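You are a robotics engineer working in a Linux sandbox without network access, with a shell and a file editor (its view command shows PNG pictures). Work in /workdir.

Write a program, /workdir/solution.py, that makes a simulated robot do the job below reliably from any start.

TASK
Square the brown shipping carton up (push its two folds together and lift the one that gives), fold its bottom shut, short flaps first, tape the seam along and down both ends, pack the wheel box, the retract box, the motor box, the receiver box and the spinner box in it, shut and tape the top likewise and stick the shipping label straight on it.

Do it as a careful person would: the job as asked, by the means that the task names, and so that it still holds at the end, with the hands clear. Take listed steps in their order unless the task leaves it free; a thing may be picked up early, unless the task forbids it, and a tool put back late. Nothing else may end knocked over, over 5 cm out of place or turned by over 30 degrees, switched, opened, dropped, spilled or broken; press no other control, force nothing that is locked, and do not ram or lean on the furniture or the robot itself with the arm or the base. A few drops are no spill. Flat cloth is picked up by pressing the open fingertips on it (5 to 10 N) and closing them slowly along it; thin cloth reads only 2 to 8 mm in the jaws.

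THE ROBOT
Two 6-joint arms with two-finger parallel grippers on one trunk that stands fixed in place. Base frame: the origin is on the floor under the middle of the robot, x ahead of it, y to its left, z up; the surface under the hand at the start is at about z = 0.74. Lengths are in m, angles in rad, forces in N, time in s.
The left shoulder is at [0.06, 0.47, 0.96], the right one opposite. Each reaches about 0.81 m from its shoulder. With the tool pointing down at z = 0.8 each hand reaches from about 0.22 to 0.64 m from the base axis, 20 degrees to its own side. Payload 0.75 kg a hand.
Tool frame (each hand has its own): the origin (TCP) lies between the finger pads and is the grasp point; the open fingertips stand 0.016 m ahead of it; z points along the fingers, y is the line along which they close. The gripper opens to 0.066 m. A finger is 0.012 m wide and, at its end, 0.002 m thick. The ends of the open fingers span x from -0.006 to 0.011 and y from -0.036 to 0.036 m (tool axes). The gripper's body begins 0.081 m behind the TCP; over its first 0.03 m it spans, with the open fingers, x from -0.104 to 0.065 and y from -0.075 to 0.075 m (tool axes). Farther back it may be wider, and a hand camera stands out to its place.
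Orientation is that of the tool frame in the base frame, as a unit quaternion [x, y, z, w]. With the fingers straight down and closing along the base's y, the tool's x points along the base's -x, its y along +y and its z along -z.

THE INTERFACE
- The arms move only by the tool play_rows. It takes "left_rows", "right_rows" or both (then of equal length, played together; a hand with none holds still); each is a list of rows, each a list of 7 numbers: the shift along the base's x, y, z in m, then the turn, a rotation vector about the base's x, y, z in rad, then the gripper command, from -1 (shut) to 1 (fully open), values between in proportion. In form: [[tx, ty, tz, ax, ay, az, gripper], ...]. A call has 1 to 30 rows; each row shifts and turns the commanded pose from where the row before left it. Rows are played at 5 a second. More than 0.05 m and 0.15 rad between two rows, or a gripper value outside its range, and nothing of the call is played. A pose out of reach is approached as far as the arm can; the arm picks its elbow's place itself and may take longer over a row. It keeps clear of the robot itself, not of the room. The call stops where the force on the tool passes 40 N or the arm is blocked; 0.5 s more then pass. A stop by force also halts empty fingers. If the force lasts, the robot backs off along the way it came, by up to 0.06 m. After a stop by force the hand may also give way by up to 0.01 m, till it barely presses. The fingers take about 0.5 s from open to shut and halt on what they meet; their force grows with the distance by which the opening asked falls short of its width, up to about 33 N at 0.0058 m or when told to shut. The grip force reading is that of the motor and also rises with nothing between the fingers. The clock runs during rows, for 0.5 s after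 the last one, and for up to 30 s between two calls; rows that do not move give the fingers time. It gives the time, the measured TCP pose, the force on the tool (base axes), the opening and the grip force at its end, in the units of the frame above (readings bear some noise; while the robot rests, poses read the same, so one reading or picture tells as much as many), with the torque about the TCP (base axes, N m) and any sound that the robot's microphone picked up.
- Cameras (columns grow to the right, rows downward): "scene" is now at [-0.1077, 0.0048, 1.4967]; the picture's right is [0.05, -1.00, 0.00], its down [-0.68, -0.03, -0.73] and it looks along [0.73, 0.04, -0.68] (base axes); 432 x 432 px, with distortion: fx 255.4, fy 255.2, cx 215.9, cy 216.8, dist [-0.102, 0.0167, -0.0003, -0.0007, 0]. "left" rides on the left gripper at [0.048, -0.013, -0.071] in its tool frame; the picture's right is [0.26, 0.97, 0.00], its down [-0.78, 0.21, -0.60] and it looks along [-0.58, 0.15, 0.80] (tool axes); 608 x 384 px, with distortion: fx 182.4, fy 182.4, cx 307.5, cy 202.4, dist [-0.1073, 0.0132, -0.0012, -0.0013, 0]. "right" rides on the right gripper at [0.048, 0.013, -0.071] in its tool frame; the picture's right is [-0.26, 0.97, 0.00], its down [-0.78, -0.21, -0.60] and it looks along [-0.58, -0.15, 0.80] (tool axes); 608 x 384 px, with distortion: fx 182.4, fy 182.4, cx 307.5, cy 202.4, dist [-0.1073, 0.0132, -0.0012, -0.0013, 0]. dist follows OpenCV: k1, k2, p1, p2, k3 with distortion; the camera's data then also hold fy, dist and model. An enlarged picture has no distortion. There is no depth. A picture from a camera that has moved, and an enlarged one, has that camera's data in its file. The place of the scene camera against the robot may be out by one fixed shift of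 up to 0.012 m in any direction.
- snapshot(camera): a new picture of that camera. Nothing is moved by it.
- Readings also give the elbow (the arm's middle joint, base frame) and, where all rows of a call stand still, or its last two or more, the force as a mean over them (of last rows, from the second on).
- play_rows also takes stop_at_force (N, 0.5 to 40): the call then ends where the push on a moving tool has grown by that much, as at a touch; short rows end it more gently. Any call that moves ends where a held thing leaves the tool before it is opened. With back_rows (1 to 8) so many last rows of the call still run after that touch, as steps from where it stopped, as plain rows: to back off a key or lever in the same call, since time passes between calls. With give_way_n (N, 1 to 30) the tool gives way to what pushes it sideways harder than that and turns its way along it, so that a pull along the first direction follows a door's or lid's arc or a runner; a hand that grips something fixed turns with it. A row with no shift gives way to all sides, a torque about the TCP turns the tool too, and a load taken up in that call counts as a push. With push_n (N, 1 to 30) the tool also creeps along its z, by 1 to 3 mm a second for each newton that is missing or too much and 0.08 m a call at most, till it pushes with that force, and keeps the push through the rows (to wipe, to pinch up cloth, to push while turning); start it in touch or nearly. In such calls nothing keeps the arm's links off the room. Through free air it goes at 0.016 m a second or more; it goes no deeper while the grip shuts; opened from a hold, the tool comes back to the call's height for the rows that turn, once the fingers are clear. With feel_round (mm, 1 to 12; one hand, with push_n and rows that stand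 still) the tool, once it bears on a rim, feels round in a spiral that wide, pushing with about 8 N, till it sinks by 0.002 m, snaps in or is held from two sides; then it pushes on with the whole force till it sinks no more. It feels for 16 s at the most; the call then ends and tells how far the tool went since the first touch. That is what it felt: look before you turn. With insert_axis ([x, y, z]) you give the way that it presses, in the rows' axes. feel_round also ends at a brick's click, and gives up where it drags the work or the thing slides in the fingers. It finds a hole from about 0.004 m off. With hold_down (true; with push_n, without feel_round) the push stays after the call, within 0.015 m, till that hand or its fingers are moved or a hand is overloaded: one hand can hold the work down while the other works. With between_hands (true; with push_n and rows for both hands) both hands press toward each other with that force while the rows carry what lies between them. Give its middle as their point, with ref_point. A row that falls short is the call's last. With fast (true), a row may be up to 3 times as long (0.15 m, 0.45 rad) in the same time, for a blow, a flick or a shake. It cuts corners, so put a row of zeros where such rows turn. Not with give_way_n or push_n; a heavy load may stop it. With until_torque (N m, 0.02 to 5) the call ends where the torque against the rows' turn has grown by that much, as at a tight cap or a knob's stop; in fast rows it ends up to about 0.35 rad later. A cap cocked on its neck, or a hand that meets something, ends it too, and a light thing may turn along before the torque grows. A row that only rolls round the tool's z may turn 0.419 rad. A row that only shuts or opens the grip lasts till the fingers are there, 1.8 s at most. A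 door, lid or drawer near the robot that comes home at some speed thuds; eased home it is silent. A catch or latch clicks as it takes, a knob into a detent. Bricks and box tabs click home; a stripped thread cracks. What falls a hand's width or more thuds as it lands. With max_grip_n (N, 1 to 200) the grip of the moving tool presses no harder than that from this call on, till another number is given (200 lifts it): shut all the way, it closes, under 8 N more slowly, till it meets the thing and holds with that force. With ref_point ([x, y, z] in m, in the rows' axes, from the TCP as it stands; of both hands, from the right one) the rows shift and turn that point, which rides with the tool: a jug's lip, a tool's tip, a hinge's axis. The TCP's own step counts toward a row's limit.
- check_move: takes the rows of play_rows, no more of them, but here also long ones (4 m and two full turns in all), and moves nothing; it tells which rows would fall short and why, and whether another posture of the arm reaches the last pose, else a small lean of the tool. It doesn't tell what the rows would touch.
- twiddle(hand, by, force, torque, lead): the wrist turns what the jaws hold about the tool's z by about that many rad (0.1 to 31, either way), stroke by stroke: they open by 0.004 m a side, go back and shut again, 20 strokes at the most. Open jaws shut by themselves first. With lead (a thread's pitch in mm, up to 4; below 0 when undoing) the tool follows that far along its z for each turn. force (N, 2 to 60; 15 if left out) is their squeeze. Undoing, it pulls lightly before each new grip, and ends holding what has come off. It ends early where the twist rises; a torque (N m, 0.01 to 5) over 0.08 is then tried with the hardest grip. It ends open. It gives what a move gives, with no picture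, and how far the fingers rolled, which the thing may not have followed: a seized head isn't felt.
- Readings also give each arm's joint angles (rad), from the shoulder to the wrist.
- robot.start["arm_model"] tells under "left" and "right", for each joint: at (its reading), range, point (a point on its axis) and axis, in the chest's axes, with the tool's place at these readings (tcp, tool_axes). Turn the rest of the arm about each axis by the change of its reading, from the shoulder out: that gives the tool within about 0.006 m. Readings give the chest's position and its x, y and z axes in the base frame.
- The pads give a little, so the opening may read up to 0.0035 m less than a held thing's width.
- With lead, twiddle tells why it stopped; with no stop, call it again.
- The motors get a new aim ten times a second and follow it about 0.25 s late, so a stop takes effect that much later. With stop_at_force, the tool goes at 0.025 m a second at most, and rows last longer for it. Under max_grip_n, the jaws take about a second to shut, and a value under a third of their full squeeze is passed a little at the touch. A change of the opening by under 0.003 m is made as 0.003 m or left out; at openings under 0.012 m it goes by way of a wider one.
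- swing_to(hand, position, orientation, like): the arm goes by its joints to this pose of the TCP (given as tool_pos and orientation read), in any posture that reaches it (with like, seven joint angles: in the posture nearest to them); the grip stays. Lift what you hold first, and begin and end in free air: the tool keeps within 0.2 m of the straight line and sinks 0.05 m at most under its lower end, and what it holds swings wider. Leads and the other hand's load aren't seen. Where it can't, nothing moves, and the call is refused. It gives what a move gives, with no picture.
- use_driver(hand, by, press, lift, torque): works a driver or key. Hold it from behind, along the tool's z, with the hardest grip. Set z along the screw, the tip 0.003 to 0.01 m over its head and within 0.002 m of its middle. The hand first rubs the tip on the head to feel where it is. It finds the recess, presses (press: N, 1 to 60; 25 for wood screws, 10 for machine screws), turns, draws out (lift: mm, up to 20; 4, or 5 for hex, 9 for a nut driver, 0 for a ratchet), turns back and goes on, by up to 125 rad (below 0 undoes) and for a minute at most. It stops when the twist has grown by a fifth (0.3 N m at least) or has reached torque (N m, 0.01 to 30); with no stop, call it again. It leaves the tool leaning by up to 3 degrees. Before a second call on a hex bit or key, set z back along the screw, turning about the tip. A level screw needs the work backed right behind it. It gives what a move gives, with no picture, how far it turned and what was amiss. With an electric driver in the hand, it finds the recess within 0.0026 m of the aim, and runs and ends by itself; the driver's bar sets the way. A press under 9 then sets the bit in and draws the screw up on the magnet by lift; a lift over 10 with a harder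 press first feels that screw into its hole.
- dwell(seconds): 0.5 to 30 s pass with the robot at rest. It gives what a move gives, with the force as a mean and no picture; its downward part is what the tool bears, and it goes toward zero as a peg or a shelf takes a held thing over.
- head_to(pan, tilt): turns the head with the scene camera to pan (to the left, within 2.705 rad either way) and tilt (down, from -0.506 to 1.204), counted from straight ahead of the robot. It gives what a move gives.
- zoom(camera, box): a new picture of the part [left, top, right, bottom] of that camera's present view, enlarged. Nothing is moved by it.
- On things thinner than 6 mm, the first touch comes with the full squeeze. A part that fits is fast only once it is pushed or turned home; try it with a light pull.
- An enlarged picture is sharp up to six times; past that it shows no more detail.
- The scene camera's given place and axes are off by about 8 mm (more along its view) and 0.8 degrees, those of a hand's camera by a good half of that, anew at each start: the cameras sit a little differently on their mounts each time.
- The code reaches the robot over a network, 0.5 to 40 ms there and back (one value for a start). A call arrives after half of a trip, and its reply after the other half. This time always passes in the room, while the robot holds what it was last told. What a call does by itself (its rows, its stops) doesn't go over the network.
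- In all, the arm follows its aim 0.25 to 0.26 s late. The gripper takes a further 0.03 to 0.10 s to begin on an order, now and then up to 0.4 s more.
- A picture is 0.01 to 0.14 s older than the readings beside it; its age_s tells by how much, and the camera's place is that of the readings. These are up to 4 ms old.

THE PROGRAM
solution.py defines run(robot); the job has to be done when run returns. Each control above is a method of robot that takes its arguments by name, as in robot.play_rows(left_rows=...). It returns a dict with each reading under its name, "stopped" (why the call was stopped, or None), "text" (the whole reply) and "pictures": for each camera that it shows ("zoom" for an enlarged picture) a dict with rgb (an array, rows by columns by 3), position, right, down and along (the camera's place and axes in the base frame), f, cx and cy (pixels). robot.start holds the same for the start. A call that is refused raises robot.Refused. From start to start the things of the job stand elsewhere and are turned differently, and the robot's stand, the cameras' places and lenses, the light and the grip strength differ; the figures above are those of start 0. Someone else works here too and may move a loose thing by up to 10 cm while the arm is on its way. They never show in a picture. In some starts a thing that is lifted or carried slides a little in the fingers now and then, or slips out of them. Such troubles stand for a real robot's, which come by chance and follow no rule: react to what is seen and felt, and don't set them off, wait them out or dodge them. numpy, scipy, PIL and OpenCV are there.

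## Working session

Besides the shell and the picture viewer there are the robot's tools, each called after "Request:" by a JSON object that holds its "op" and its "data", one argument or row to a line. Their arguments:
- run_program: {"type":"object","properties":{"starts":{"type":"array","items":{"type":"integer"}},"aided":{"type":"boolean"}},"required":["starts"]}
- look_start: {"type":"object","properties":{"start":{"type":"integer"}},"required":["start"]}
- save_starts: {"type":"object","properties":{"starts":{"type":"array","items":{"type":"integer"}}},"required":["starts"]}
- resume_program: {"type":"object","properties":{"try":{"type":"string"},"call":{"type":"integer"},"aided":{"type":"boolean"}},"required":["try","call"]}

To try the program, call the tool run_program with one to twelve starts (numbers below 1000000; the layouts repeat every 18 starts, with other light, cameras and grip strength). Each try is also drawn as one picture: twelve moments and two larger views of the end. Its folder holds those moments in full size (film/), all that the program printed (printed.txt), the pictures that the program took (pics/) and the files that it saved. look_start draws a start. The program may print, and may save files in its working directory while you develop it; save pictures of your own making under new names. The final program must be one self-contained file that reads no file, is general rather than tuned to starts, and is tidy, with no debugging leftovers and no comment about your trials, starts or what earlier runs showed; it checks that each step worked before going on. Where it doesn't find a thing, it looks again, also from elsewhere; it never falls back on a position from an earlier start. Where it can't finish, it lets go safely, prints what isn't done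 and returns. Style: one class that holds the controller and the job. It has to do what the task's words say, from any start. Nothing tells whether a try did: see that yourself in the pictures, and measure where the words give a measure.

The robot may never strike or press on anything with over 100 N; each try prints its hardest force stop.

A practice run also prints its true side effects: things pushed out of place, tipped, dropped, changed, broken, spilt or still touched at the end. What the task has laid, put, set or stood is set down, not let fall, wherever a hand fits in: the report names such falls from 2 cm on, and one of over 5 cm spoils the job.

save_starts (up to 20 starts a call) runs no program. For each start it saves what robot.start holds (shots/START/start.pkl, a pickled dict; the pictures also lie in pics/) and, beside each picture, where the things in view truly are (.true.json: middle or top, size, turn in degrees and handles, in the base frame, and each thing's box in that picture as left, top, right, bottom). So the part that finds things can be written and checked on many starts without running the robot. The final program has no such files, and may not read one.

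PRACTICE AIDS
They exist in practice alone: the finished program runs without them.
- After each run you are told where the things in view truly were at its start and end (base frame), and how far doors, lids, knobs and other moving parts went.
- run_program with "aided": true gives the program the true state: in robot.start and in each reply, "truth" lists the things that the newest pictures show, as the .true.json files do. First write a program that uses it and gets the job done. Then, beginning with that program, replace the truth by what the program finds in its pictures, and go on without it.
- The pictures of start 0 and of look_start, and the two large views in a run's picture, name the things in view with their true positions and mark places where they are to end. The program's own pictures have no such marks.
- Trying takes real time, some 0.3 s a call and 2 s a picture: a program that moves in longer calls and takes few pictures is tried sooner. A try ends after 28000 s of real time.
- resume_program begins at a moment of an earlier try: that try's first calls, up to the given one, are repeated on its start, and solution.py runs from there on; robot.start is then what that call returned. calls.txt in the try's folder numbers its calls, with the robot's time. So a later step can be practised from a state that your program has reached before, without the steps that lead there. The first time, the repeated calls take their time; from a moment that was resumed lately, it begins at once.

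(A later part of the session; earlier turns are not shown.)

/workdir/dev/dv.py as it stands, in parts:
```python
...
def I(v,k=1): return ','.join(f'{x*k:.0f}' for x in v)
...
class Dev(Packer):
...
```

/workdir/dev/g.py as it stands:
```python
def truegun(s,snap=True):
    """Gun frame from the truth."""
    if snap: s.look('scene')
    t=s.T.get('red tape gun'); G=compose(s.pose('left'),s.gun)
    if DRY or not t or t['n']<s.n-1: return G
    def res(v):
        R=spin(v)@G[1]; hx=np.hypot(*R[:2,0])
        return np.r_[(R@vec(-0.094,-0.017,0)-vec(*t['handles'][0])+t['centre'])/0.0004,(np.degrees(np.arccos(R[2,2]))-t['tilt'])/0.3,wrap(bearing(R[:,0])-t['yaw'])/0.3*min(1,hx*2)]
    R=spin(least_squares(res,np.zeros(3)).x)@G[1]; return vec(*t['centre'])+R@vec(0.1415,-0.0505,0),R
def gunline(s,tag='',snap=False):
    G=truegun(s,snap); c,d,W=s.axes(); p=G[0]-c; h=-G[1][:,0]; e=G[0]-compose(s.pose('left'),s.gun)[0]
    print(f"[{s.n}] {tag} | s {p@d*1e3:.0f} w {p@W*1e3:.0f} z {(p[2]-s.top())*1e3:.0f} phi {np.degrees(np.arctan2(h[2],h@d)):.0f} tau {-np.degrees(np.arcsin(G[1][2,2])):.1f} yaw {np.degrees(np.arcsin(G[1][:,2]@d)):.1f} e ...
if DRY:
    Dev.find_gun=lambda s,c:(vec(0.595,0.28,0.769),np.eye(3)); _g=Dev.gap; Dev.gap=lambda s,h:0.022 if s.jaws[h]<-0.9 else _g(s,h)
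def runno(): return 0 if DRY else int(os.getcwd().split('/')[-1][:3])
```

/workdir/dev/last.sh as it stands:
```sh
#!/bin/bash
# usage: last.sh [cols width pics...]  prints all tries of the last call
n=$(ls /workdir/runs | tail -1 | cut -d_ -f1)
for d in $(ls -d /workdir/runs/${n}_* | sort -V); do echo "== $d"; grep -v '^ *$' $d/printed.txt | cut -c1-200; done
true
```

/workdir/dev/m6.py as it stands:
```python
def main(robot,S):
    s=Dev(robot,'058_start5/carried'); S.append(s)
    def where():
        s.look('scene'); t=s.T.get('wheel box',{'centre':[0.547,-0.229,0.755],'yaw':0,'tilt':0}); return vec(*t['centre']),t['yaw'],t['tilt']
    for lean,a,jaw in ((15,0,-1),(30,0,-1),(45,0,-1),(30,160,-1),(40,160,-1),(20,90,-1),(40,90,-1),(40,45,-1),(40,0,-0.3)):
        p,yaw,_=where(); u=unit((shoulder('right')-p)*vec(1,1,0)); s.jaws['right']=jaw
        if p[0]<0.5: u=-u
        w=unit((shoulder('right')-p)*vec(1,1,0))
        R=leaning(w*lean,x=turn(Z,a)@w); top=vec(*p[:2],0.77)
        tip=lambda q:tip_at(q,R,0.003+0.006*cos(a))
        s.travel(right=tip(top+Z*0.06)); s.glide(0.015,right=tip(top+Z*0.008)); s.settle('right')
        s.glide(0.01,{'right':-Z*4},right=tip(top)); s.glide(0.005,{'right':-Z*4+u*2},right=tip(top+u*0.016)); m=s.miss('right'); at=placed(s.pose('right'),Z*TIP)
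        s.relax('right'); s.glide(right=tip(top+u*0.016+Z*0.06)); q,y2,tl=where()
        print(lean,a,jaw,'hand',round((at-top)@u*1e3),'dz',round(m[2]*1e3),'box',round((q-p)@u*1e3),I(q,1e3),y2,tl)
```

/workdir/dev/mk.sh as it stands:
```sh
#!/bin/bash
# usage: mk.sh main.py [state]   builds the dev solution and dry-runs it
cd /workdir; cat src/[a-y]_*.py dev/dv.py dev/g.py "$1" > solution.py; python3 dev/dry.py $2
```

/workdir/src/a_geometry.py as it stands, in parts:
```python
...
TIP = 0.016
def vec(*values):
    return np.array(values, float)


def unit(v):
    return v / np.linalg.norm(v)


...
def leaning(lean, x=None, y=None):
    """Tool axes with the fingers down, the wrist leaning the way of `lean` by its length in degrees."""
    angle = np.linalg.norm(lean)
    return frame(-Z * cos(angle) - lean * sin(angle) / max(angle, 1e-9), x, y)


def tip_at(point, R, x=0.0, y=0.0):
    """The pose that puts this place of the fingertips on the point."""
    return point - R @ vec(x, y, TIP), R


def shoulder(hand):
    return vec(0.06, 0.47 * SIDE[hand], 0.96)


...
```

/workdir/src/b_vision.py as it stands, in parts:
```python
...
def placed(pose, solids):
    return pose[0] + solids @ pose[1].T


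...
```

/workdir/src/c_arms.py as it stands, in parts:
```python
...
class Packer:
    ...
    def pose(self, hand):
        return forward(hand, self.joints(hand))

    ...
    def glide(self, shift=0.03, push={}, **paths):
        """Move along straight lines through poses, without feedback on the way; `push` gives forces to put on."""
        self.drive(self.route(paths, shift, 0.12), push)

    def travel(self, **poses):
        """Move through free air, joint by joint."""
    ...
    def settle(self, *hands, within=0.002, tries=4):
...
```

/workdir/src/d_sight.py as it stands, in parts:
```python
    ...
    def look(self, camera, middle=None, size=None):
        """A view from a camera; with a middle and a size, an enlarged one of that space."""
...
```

Request:
{"op": "resume_program", "data": {
  "try": "058_start5",
  "call": 301,
  "aided": true
}}

```text
start 5: the program ran to its end; ended at 364 s after 21 calls; force stops 0; side effects: none; picture: runs/059_start5/film.png
truly, at the start (base frame, m): wheel box middle [0.549, -0.226, 0.755], turned 5.0 degrees; brown shipping carton inside top [0.39, 0.105, 0.828], turned -90.0 degrees; retract box middle [0.455, -0.412, 0.756], turned -5.0 degrees; motor box middle [0.296, -0.28, 0.76], turned 18.0 degrees; receiver box middle [0.636, -0.187, 0.752], turned 76.0 degrees; spinner box middle [0.356, -0.363, 0.761], turned -173.0 degrees; shipping label middle [0.52, 0.465, 0.815], turned -90.0 degrees; brown shipping carton left wall middle [0.435, 0.14, 0.749], turned to 2.0 degrees (shut 90.0, open 0.0); brown shipping carton left bottom flap middle [0.345, 0.14, 0.749], turned to 0.0 degrees (shut 90.0, open 0.0); brown shipping carton front bottom flap middle [0.341, 0.105, 0.742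], turned to 0.0 degrees (shut 90.0, open 0.0); brown shipping carton left top flap middle [0.525, 0.14, 0.749], turned to 0.0 degrees (shut 90.0, open 0.0); red tape gun middle [0.454, 0.33, 0.769], turned 0.0 degrees; brown shipping carton back bottom flap middle [0.341, -0.065, 0.752], turned to 0.0 degrees (shut 90.0, open 0.0); brown shipping carton back wall middle [0.435, -0.065, 0.752], turned to 178.0 degrees (shut 90.0, open 0.0); brown shipping carton back top flap middle [0.529, -0.065, 0.752], turned to 0.0 degrees (shut 90.0, open 0.0); label feeder middle [0.546, 0.465, 0.777], turned -90.0 degrees
truly, at the end (base frame, m): brown shipping carton middle [0.429, -0.005, 0.792], turned -140.0 degrees; wheel box middle [0.516, -0.245, 0.755], turned 6.0 degrees; brown shipping carton inside top [0.372, 0.063, 0.753], turned -140.0 degrees; retract box middle [0.455, -0.412, 0.756], turned -5.0 degrees; motor box middle [0.296, -0.28, 0.76], turned 18.0 degrees; receiver box middle [0.636, -0.187, 0.752], turned 76.0 degrees; spinner box middle [0.356, -0.363, 0.761], turned -173.0 degrees; shipping label middle [0.52, 0.465, 0.815], turned -90.0 degrees; brown shipping carton front top flap middle [0.432, -0.009, 0.886], turned to 0.5 degrees (shut 90.0, open 0.0); brown shipping carton back top flap middle [0.319, 0.123, 0.896], turned to -0.4 degrees (shut 90.0, open 0.0); brown shipping carton front bottom flap middle [0.399, 0.03, 0.742], turned to 86.9 degrees (shut 90.0, open 0.0); brown shipping carton right top flap middle [0.283, -0.022, 0.887], turned to 0.6 degrees (shut 90.0, open 0.0); brown shipping carton left top flap middle [0.469, 0.136, 0.887], turned to -1.1 degrees (shut 90.0, open 0.0); brown shipping carton right wall middle [0.28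, -0.018, 0.797], turned to 89.6 degrees (shut 90.0, open 0.0); red tape gun middle [0.459, 0.331, 0.769], turned 1.0 degrees; brown shipping carton right bottom flap middle [0.311, 0.012, 0.75], turned to 89.6 degrees (shut 90.0, open 0.0)
truly, parts that move: brown shipping carton left wall turns from 90 (shut) to 0 (open) degrees: 2 at the start, 2 to 89.6 on the way, 89.6 at the end; brown shipping carton left bottom flap turns from 90 (shut) to 0 (open) degrees: 0 at the start, 0 to 91.3 on the way, 89.6 at the end; brown shipping carton front bottom flap turns from 90 (shut) to 0 (open) degrees: 0 at the start, 0 to 87 on the way, 86.9 at the end; brown shipping carton left top flap turns from 90 (shut) to 0 (open) degrees: 0 at the start, -1.1 to 0 on the way, -1.1 at the end; brown shipping carton back bottom flap turns from 90 (shut) to 0 (open) degrees: 0 at the start, 0 to 87 on the way, 86.8 at the end; brown shipping carton back wall turns from 90 (shut) to 0 (open) degrees: 178 at the start, 90.4 to 178 on the way, 90.4 at the end; brown shipping carton back top flap turns from 90 (shut) to 0 (open) degrees: 0 at the start, -0.4 to 0 on the way, -0.4 at the end; brown shipping carton front top flap turns from 90 (shut) to 0 (open) degrees: 0.6 at the start, 0.5 to 0.6 on the way, 0.5 at the end
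```

```bash
cd /workdir; dev/last.sh | cut -c1-150
```

```text
== /workdir/runs/059_start5
15 0 -1 hand 11 dz -2 box 17 532,-236,755 6.0 0
30 0 -1 hand 12 dz -1 box 18 516,-245,755 6.0 0
~~^^^^^^^^^
  File "solution.py", line 1169, in main
    s.travel(right=tip(top+Z*0.06)); s.glide(0.015,right=tip(top+Z*0.008)); s.settle('right')
    ~~~~~~~~^^^^^^^^^^^^^^^^^^^^^^^
  File "solution.py", line 461, in travel
    q0, q1 = self.goal[h], self.solve(h, pose)
                           ~~~~~~~~~~^^^^^^^^^
  File "solution.py", line 409, in solve
    raise RuntimeError(f'the {hand} hand cannot reach {pose[0].round(3)}')
RuntimeError: the right hand cannot reach [ 0.512 -0.247  0.848]
```

```bash
cd /workdir; sed -i "s/'wheel box',{'centre':\[0.547,-0.229,0.755\]/'receiver box',{'centre':[0.636,-0.187,0.752]/; s/for lean,a,jaw in .*/for lean,a,jaw in ((52,0,-1),(45,0,-1),(38,0,-1),(45,0,-0.3),(40,45,-1),(35,90,-1)):/; s/if p\[0\]<0.5: u=-u/if p[0]<0.63: u=-u/; s/0.77)/0.764)/" dev/m6.py; dev/mk.sh dev/m6.py 058_start5/carried 2>&1 | grep -i 'dry\|error' | head -20
```

```text
DRY  (most recent call last):
    raise RuntimeError(f'the {hand} hand cannot reach {pose[0].round(3)}')
RuntimeError: the right hand cannot reach [ 0.63  -0.19   0.828]
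dry ok 303
```

Request:
{"op": "resume_program", "data": {
  "try": "058_start5",
  "call": 301,
  "aided": true
}}

```text
start 5: the program ran to its end; ended at 351 s after 2 calls; force stops 0; side effects: none; picture: runs/060_start5/film.png
truly, at the start (base frame, m): wheel box middle [0.549, -0.226, 0.755], turned 5.0 degrees; brown shipping carton inside top [0.39, 0.105, 0.828], turned -90.0 degrees; retract box middle [0.455, -0.412, 0.756], turned -5.0 degrees; motor box middle [0.296, -0.28, 0.76], turned 18.0 degrees; receiver box middle [0.636, -0.187, 0.752], turned 76.0 degrees; spinner box middle [0.356, -0.363, 0.761], turned -173.0 degrees; shipping label middle [0.52, 0.465, 0.815], turned -90.0 degrees; brown shipping carton left wall middle [0.435, 0.14, 0.749], turned to 2.0 degrees (shut 90.0, open 0.0); brown shipping carton left bottom flap middle [0.345, 0.14, 0.749], turned to 0.0 degrees (shut 90.0, open 0.0); brown shipping carton front bottom flap middle [0.341, 0.105, 0.742], turned to 0.0 degrees (shut 90.0, open 0.0); brown shipping carton left top flap middle [0.525, 0.14, 0.749], turned to 0.0 degrees (shut 90.0, open 0.0); red tape gun middle [0.454, 0.33, 0.769], turned 0.0 degrees; brown shipping carton back bottom flap middle [0.341, -0.065, 0.752], turned to 0.0 degrees (shut 90.0, open 0.0); brown shipping carton back wall middle [0.435, -0.065, 0.752], turned to 178.0 degrees (shut 90.0, open 0.0); brown shipping carton back top flap middle [0.529, -0.065, 0.752], turned to 0.0 degrees (shut 90.0, open 0.0); label feeder middle [0.546, 0.465, 0.777], turned -90.0 degrees
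truly, at the end (base frame, m): brown shipping carton middle [0.429, -0.005, 0.792], turned -140.0 degrees; wheel box middle [0.547, -0.229, 0.755], turned 6.0 degrees; brown shipping carton inside top [0.372, 0.063, 0.753], turned -140.0 degrees; retract box middle [0.455, -0.412, 0.756], turned -5.0 degrees; motor box middle [0.296, -0.28, 0.76], turned 18.0 degrees; receiver box middle [0.636, -0.187, 0.752], turned 76.0 degrees; spinner box middle [0.356, -0.363, 0.761], turned -173.0 degrees; shipping label middle [0.52, 0.465, 0.815], turned -90.0 degrees; brown shipping carton front top flap middle [0.432, -0.009, 0.886], turned to 0.5 degrees (shut 90.0, open 0.0); carton leaflet middle [0.824, 0.01, 0.873], turned -90.0 degrees; brown shipping carton back top flap middle [0.319, 0.123, 0.896], turned to -0.4 degrees (shut 90.0, open 0.0); brown shipping carton left top flap middle [0.469, 0.136, 0.887], turned to -1.1 degrees (shut 90.0, open 0.0); brown shipping carton front bottom flap middle [0.399, 0.03, 0.742], turned to 86.9 degrees (shut 90.0, open 0.0); red tape gun middle [0.459, 0.331, 0.769], turned 1.0 degrees; brown shipping carton back wall middle [0.316, 0.126, 0.802], turned to 90.4 degrees (shut 90.0, open 0.0); brown shipping carton left wall middle [0.466, 0.139, 0.797], turned to 89.6 degrees (shut 90.0, open 0.0)
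truly, parts that move: brown shipping carton left wall turns from 90 (shut) to 0 (open) degrees: 2 at the start, 2 to 89.6 on the way, 89.6 at the end; brown shipping carton left bottom flap turns from 90 (shut) to 0 (open) degrees: 0 at the start, 0 to 89.6 on the way, 89.6 at the end; brown shipping carton front bottom flap turns from 90 (shut) to 0 (open) degrees: 0 at the start, 0 to 86.9 on the way, 86.9 at the end; brown shipping carton left top flap turns from 90 (shut) to 0 (open) degrees: 0 at the start, -1.1 to 0 on the way, -1.1 at the end; brown shipping carton back bottom flap turns from 90 (shut) to 0 (open) degrees: 0 at the start, 0 to 0 on the way, 0 at the end; brown shipping carton back wall turns from 90 (shut) to 0 (open) degrees: 178 at the start, 90.4 to 178 on the way, 90.4 at the end; brown shipping carton back top flap turns from 90 (shut) to 0 (open) degrees: 0 at the start, -0.4 to 0 on the way, -0.4 at the end; brown shipping carton right top flap turns from 90 (shut) to 0 (open) degrees: 0.6 at the start, 0.6 to 0.6 on the way, 0.6 at the end
```

```bash
cd /workdir; dev/last.sh | cut -c1-150
```

```text
== /workdir/runs/060_start5
  <303 play_rows> right hand OOR: row 13 (row 13: the arm can't take that pose from this posture; short by 0.01 m and 0.052 rad)
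n glide
    self.drive(self.route(paths, shift, 0.12), push)
               ~~~~~~~~~~^^^^^^^^^^^^^^^^^^^^
  File "solution.py", line 449, in route
    out[h] += [self.solve(h, between(here[h], there[h], (k + 1) / count)) for k in range(count)]
               ~~~~~~~~~~^^^^^^^^^^^^^^^^^^^^^^^^^^^^^^^^^^^^^^^^^^^^^^^^
  File "solution.py", line 409, in solve
    raise RuntimeError(f'the {hand} hand cannot reach {pose[0].round(3)}')
RuntimeError: the right hand cannot reach [ 0.63  -0.19   0.828]
```

```bash
cd /workdir; cat > dev/m6.py <<'E'
def main(robot,S):
    s=Dev(robot,'058_start5/carried'); S.append(s)
    def where():
        s.look('scene'); t=s.T.get('receiver box',{'centre':[0.636,-0.187,0.752],'yaw':0,'tilt':0}); return vec(*t['centre']),t['yaw'],t['tilt']
    p=where()[0]; o=shoulder('right')*vec(1,1,0); u=unit(p*vec(1,1,0)-o); s.jaws['right']=-1
    def tip(r,dz=0):
        lean=np.degrees(np.arcsin((r-0.55)/0.216)); return tip_at(o+u*r+Z*(0.764+dz),leaning(-u*lean,x=-u),0.009)
    r0=np.linalg.norm(p*vec(1,1,0)-o)
    s.travel(right=tip(r0,0.06)); s.glide(0.015,right=tip(r0,0.008)); s.settle('right'); s.glide(0.01,{'right':-Z*4},right=tip(r0))
    last=r0
    for r in (0.66,0.68,0.70,0.72,0.73,0.71,0.69,0.66,0.64):
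        s.glide(0.008,{'right':-Z*4+u*2*np.sign(r-last)},right=tip(r)); last=r; q,y,tl=where()
        print(r,'lean',round(np.degrees(np.arcsin((r-0.55)/0.216))),'hand',round((placed(s.pose('right'),vec(0.009,0,TIP))-o)@u,3),'box',round((q-o)@u,3),y,tl,I(s.now['right_contact_force']))
E
dev/mk.sh dev/m6.py 058_start5/carried 2>&1 | grep -i 'dry\|error' | head -20
```

```text
dry ok 327
```

Request:
{"op": "resume_program", "data": {
  "try": "058_start5",
  "call": 301,
  "aided": true
}}

```text
start 5: the program ran to its end; ended at 366 s after 26 calls; force stops 0; side effects: none; picture: runs/061_start5/film.png
truly, at the start (base frame, m): wheel box middle [0.549, -0.226, 0.755], turned 5.0 degrees; brown shipping carton inside top [0.39, 0.105, 0.828], turned -90.0 degrees; retract box middle [0.455, -0.412, 0.756], turned -5.0 degrees; motor box middle [0.296, -0.28, 0.76], turned 18.0 degrees; receiver box middle [0.636, -0.187, 0.752], turned 76.0 degrees; spinner box middle [0.356, -0.363, 0.761], turned -173.0 degrees; shipping label middle [0.52, 0.465, 0.815], turned -90.0 degrees; brown shipping carton left wall middle [0.435, 0.14, 0.749], turned to 2.0 degrees (shut 90.0, open 0.0); brown shipping carton left bottom flap middle [0.345, 0.14, 0.749], turned to 0.0 degrees (shut 90.0, open 0.0); brown shipping carton front bottom flap middle [0.341, 0.105, 0.742], turned to 0.0 degrees (shut 90.0, open 0.0); brown shipping carton left top flap middle [0.525, 0.14, 0.749], turned to 0.0 degrees (shut 90.0, open 0.0); red tape gun middle [0.454, 0.33, 0.769], turned 0.0 degrees; brown shipping carton back bottom flap middle [0.341, -0.065, 0.752], turned to 0.0 degrees (shut 90.0, open 0.0); brown shipping carton back wall middle [0.435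, -0.065, 0.752], turned to 178.0 degrees (shut 90.0, open 0.0); brown shipping carton back top flap middle [0.529, -0.065, 0.752], turned to 0.0 degrees (shut 90.0, open 0.0); label feeder middle [0.546, 0.465, 0.777], turned -90.0 degrees
truly, at the end (base frame, m): brown shipping carton middle [0.429, -0.005, 0.792], turned -140.0 degrees; wheel box middle [0.538, -0.232, 0.755], turned 2.0 degrees; brown shipping carton inside top [0.372, 0.063, 0.753], turned -140.0 degrees; retract box middle [0.455, -0.412, 0.756], turned -5.0 degrees; motor box middle [0.296, -0.28, 0.76], turned 18.0 degrees; receiver box middle [0.606, -0.203, 0.752], turned 84.0 degrees; spinner box middle [0.356, -0.363, 0.761], turned -173.0 degrees; shipping label middle [0.52, 0.465, 0.815], turned -90.0 degrees; carton leaflet middle [0.824, 0.01, 0.873], turned -90.0 degrees; brown shipping carton front top flap middle [0.432, -0.009, 0.886], turned to 0.5 degrees (shut 90.0, open 0.0); brown shipping carton back top flap middle [0.319, 0.123, 0.896], turned to -0.4 degrees (shut 90.0, open 0.0); brown shipping carton front bottom flap middle [0.399, 0.03, 0.742], turned to 86.9 degrees (shut 90.0, open 0.0); brown shipping carton left top flap middle [0.469, 0.136, 0.887], turned to -1.1 degrees (shut 90.0, open 0.0); red tape gun middle [0.459, 0.331, 0.769], turned 1.0 degrees; brown shipping carton back wall middle [0.316, 0.126, 0.802], turned to 90.4 degrees (shut 90.0, open 0.0); brown shipping carton left bottom flap middle [0.431, 0.113, 0.75], turned to 89.6 degrees (shut 90.0, open 0.0)
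truly, parts that move: brown shipping carton left wall turns from 90 (shut) to 0 (open) degrees: 2 at the start, 2 to 89.6 on the way, 89.6 at the end; brown shipping carton left bottom flap turns from 90 (shut) to 0 (open) degrees: 0 at the start, 0 to 89.6 on the way, 89.6 at the end; brown shipping carton front bottom flap turns from 90 (shut) to 0 (open) degrees: 0 at the start, 0 to 86.9 on the way, 86.9 at the end; brown shipping carton left top flap turns from 90 (shut) to 0 (open) degrees: 0 at the start, -1.1 to 0 on the way, -1.1 at the end; brown shipping carton back bottom flap turns from 90 (shut) to 0 (open) degrees: 0 at the start, 0 to 0 on the way, 0 at the end; brown shipping carton back wall turns from 90 (shut) to 0 (open) degrees: 178 at the start, 90.4 to 178 on the way, 90.4 at the end; brown shipping carton back top flap turns from 90 (shut) to 0 (open) degrees: 0 at the start, -0.4 to 0 on the way, -0.4 at the end; brown shipping carton right top flap turns from 90 (shut) to 0 (open) degrees: 0.6 at the start, 0.6 to 0.6 on the way, 0.6 at the end
```

```bash
cd /workdir; dev/last.sh | cut -c1-150
```

```text
== /workdir/runs/061_start5
0.66 lean 31 hand 0.661 box 0.643 76.0 0 -10,-6,4
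0.68 lean 37 hand 0.679 box 0.643 76.0 0 -2,-1,4
0.7 lean 44 hand 0.7 box 0.643 76.0 0 -6,-3,3
0.72 lean 52 hand 0.718 box 0.643 76.0 0 -10,-4,4
0.73 lean 56 hand 0.729 box 0.643 76.0 0 -7,-3,4
0.71 lean 48 hand 0.702 box 0.643 76.0 0 10,5,-7
0.69 lean 40 hand 0.682 box 0.64 76.0 0 9,6,-5
0.66 lean 31 hand 0.654 box 0.621 76.0 0 4,3,-4
0.64 lean 25 hand 0.635 box 0.608 84.0 0 2,1,-4
```

```bash
cd /workdir; wc src/*.py dev/*.py; cat dev/mk.sh; cat dev/dv.py
```

```text
   153    644   4215 src/a_geometry.py
   189   1302   9199 src/b_vision.py
   188   1123   8928 src/c_arms.py
   136    837   7336 src/d_sight.py
   264   1520  13467 src/e_carton.py
   135    736   6528 src/f_tape.py
   243   1011  13777 dev/base.py
    55    175   3446 dev/calib.py
    57    156   3206 dev/calib2.py
   283   1424  10699 dev/core.py
    43    183   2929 dev/dry.py
    78    409   5069 dev/dv.py
    25     47   1328 dev/e1.py
    28     86   2026 dev/e10.py
    21     75   1275 dev/e11.py
    21     82   1580 dev/e12.py
     7     26    393 dev/e13.py
    19     67   1250 dev/e14.py
    22     74   1274 dev/e15.py
    22     77   1424 dev/e16.py
    13     51    704 dev/e17.py
    17     25    938 dev/e2.py
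    26     59   1535 dev/e3.py
    21     67   1172 dev/e4.py
    18     49   1274 dev/e5.py
    20     51   1277 dev/e6.py
    24     61   1609 dev/e7.py
    34     98   2294 dev/e8.py
    12     27    529 dev/e9.py
    23     88   1248 dev/f1.py
    12     56   1171 dev/f2.py
    15     67   1395 dev/f3.py
    14     54   1266 dev/f4.py
    19     73   1694 dev/f5.py
     8     35    831 dev/f6.py
    18     52   1015 dev/f7.py
    21     69   1131 dev/f8.py
    14     45   1062 dev/f9.py
    15     77   1166 dev/g.py
    16     46    715 dev/kin.py
    24    109   1649 dev/lay.py
    16     58    913 dev/lg.py
    11     33    914 dev/m1.py
     7     23    516 dev/m2.py
    11     23    683 dev/m3.py
    10     31    809 dev/m4.py
     4     11    263 dev/m5.py
    13     34    990 dev/m6.py
    18     67    791 dev/mont.py
    16     51    835 dev/off.py
     8     32    503 dev/q1.py
    18     65    969 dev/q2.py
    14     35   1056 dev/rect.py
    37    130   2186 dev/srch.py
    23    118   1346 dev/st.py
    16     45   1168 dev/sysid.py
    10     39    593 dev/sysid2.py
    21     96   1285 dev/sysid3.py
    13     37    658 dev/sysid4.py
     9     21    468 dev/t1.py
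    17     49   1269 dev/t10.py
    11     45    905 dev/t11.py
    12     33    901 dev/t2.py
    16     50   1064 dev/t3.py
     7     21    351 dev/t4.py
    37    127   2535 dev/t5.py
    38    126   2848 dev/t6.py
    19     73   1266 dev/t7.py
    15     68   1407 dev/t8.py
     9     30    621 dev/t9.py
  2829  12884 155137 total
#!/bin/bash
# usage: mk.sh main.py [state]   builds the dev solution and dry-runs it
cd /workdir; cat src/[a-y]_*.py dev/dv.py dev/g.py "$1" > solution.py; python3 dev/dry.py $2

import os, pickle, traceback, time
from PIL import Image
np.set_printoptions(precision=3, suppress=True, linewidth=200)
DRY='dry' in os.getcwd()
def variant(): return int(os.getcwd().split('start')[-1].split('_')[0].split('/')[0])//18
def I(v,k=1): return ','.join(f'{x*k:.0f}' for x in v)
def _drawn(view,drawing):
    o=(np.clip(view['rgb'],0,1)*255).astype(np.uint8).copy()
    for s in drawing: cv2.polylines(o,[cv2.convexHull((np.clip(s,-1e4,1e4)*16).astype(np.int32))],True,(0,255,0),1,cv2.LINE_AA,4)
    return o
_fit=fit; _K=[0]; LASTQ=[1]
def fit(draw,x,guess,spread,views,likes,reaches):
    if DRY: return guess.copy(),1.0
    x,q=_fit(draw,x,guess,spread,views,likes,reaches); _K[0]+=1; LASTQ[0]=q
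    ims=[_drawn(v,d) for v,d in list(zip(views,draw(x)))[:3]]
    Image.fromarray(np.hstack([cv2.resize(m,(m.shape[1]*384//m.shape[0],384)) for m in ims])).save(f'fit{_K[0]:03d}.jpg',quality=90)
    return x,q
if DRY: overlay=lambda draw,guess,spread,likes:(guess.copy(),1)
class Dev(Packer):
    def __init__(s,robot,state=None,n=0):
        s.n=n; s.log=[]; s.v={}; s.last=robot.start; s.T={}; s.verbose=False; s.tracing=''
        Packer.__init__(s,robot)
        if state:
            if '_start' not in state: state=state.replace('/','_start%s/'%('5' if DRY else os.getcwd().split('start')[-1].split('_')[0]))
            d=pickle.load(open('/workdir/runs/'+state+'.state','rb')); now=s.now; s.__dict__.update(d); s.now=s.now if DRY else now
    def call(s,name,**k):
        r=Packer.call(s,name,**k); s.heard+='rip snap' if DRY else ''; s.n+=1; s.last=r
        if r.get('truth'): s.T.update({t['name'].replace('brown shipping carton ',''):dict(t,n=s.n) for t in r['truth']})
        if name=='play_rows': s.log.append((s.n,dict(s.aim),dict(s.goal),{k:v for k,v in r.items() if k not in('pictures','text','truth')}))
        ex=[l for l in r['text'].split('\n') if not l.startswith(('stops so far','clock','left_','right_','chest','head pan','left joints allow','right joints allow','picture','zoom','camera')) and 'times; it has' not in l and l.strip() not in ('','taken')]
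        if ex and name not in('zoom','snapshot'): print(f'  <{s.n} {name}>',' / '.join(ex).replace('out of reach, approached as far as the arm can','OOR')[:200])
        if s.tracing and name=='play_rows':
            s.show('',[h for h in HANDS if h+'_rows' in k])
            if s.tracing!='-': s.flaps(only=s.tracing,snap=True)
        return r
    def save(s,name):
        d={k:v for k,v in s.__dict__.items() if k not in('robot','log','last','tracing','verbose')}; d['now']={k:v for k,v in s.now.items() if k!='pictures'}
        pickle.dump(d,open(name+'.state','wb')); print('SAVED',name,s.n,'t',round(s.now['clock']))
    def show(s,tag='',hands=HANDS):
        o=f'[{s.n}] {tag}'
        for h in hands:
            m=s.miss(h); o+=f' | {h[0]} p {I(s.pose(h)[0],1e3)} e {I(m[:3],1e3)} r {I(np.degrees(m[3:]))}'+(f' T {I(s.trim[h],1e3)}' if abs(s.trim[h]).max()>0.03 else '')+f' g {s.gap(h)*1e3:.0f}'
        print(o)
    def peek(s,P,size,name,cam='scene'):
        v=s.look(cam,P,size)
        if not DRY: Image.fromarray((np.clip(v['rgb'],0,1)*255).astype(np.uint8)).save(name+'.png'); pickle.dump(dict(v,hsv=None,truth=s.last.get('truth')),open(name+'.pkl','wb'))
        return v
    def true_carton(s):
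        ok=lambda k:k in s.T and s.T[k]['n']>=s.n-2
        for a,b in(('front wall','back wall'),('left wall','right wall')):
            if ok(a) and ok(b): return f" true {I((vec(*s.T[a]['centre'])+s.T[b]['centre'])/2,1e3)} yaw {s.T.get('inside',{}).get('yaw',0)+180:.0f}"
        return f" in {I(s.T['inside']['top'],1e3)} yaw {s.T['inside']['yaw']+180:.0f}" if ok('inside') else ''
    def flaps(s,tag='',snap=False,only='flap'):
        if snap: s.look('scene')
        o='   '+str(tag)+':'
        for k,t in sorted(s.T.items()):
            if 'now' in t and (only in k or k=='left wall') and abs(t['now'])>2: o+=' '+''.join(w[0] if w!='back' else 'k' for w in k.split())+f"={t['now']:.0f}"
        print(o+s.true_carton())
    def survey(s,cameras=CAMERAS,**k):
        try: return Packer.survey(s,cameras,**k)
        finally: s.flaps(f'[{s.n}] f{_K[0]} see{len(cameras)} q{LASTQ[0]:.2f} {I(s.place*vec(1e3,1e3,1,1))} u {I(s.upper)}')
    def balance(s,v): return v if DRY else Packer.balance(s,v)
    def adjust(s,v):
        q=Packer.adjust(s,v); print('calib',round(q,2),I(s.place*vec(1e3,1e3,1,1)),'|',' | '.join(I(s.bias[h],1e3) for h in HANDS),'|',I(s.slip['scene'],1e3),s.true_carton()); return q
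    def roll(s,*marks):
        for m in marks:
            r=Packer.roll(s,m)
            if s.verbose: gunline(s,I(m),True)
        return r
    def thing(s,name,tag=''):
        t=s.T.get(name); print('   ',tag,name,{k:v for k,v in t.items() if k in('centre','top','yaw','tilt')} if t else None); return t
def run(robot):
    S=[]
    try: main(robot,S)
    except Exception: print(('DRY ' if DRY else '')+traceback.format_exc()[-(900 if DRY else 500):])
    if S and not DRY: pickle.dump(S[0].log,open('log2.pkl','wb'))
    print(' '*3000)
```

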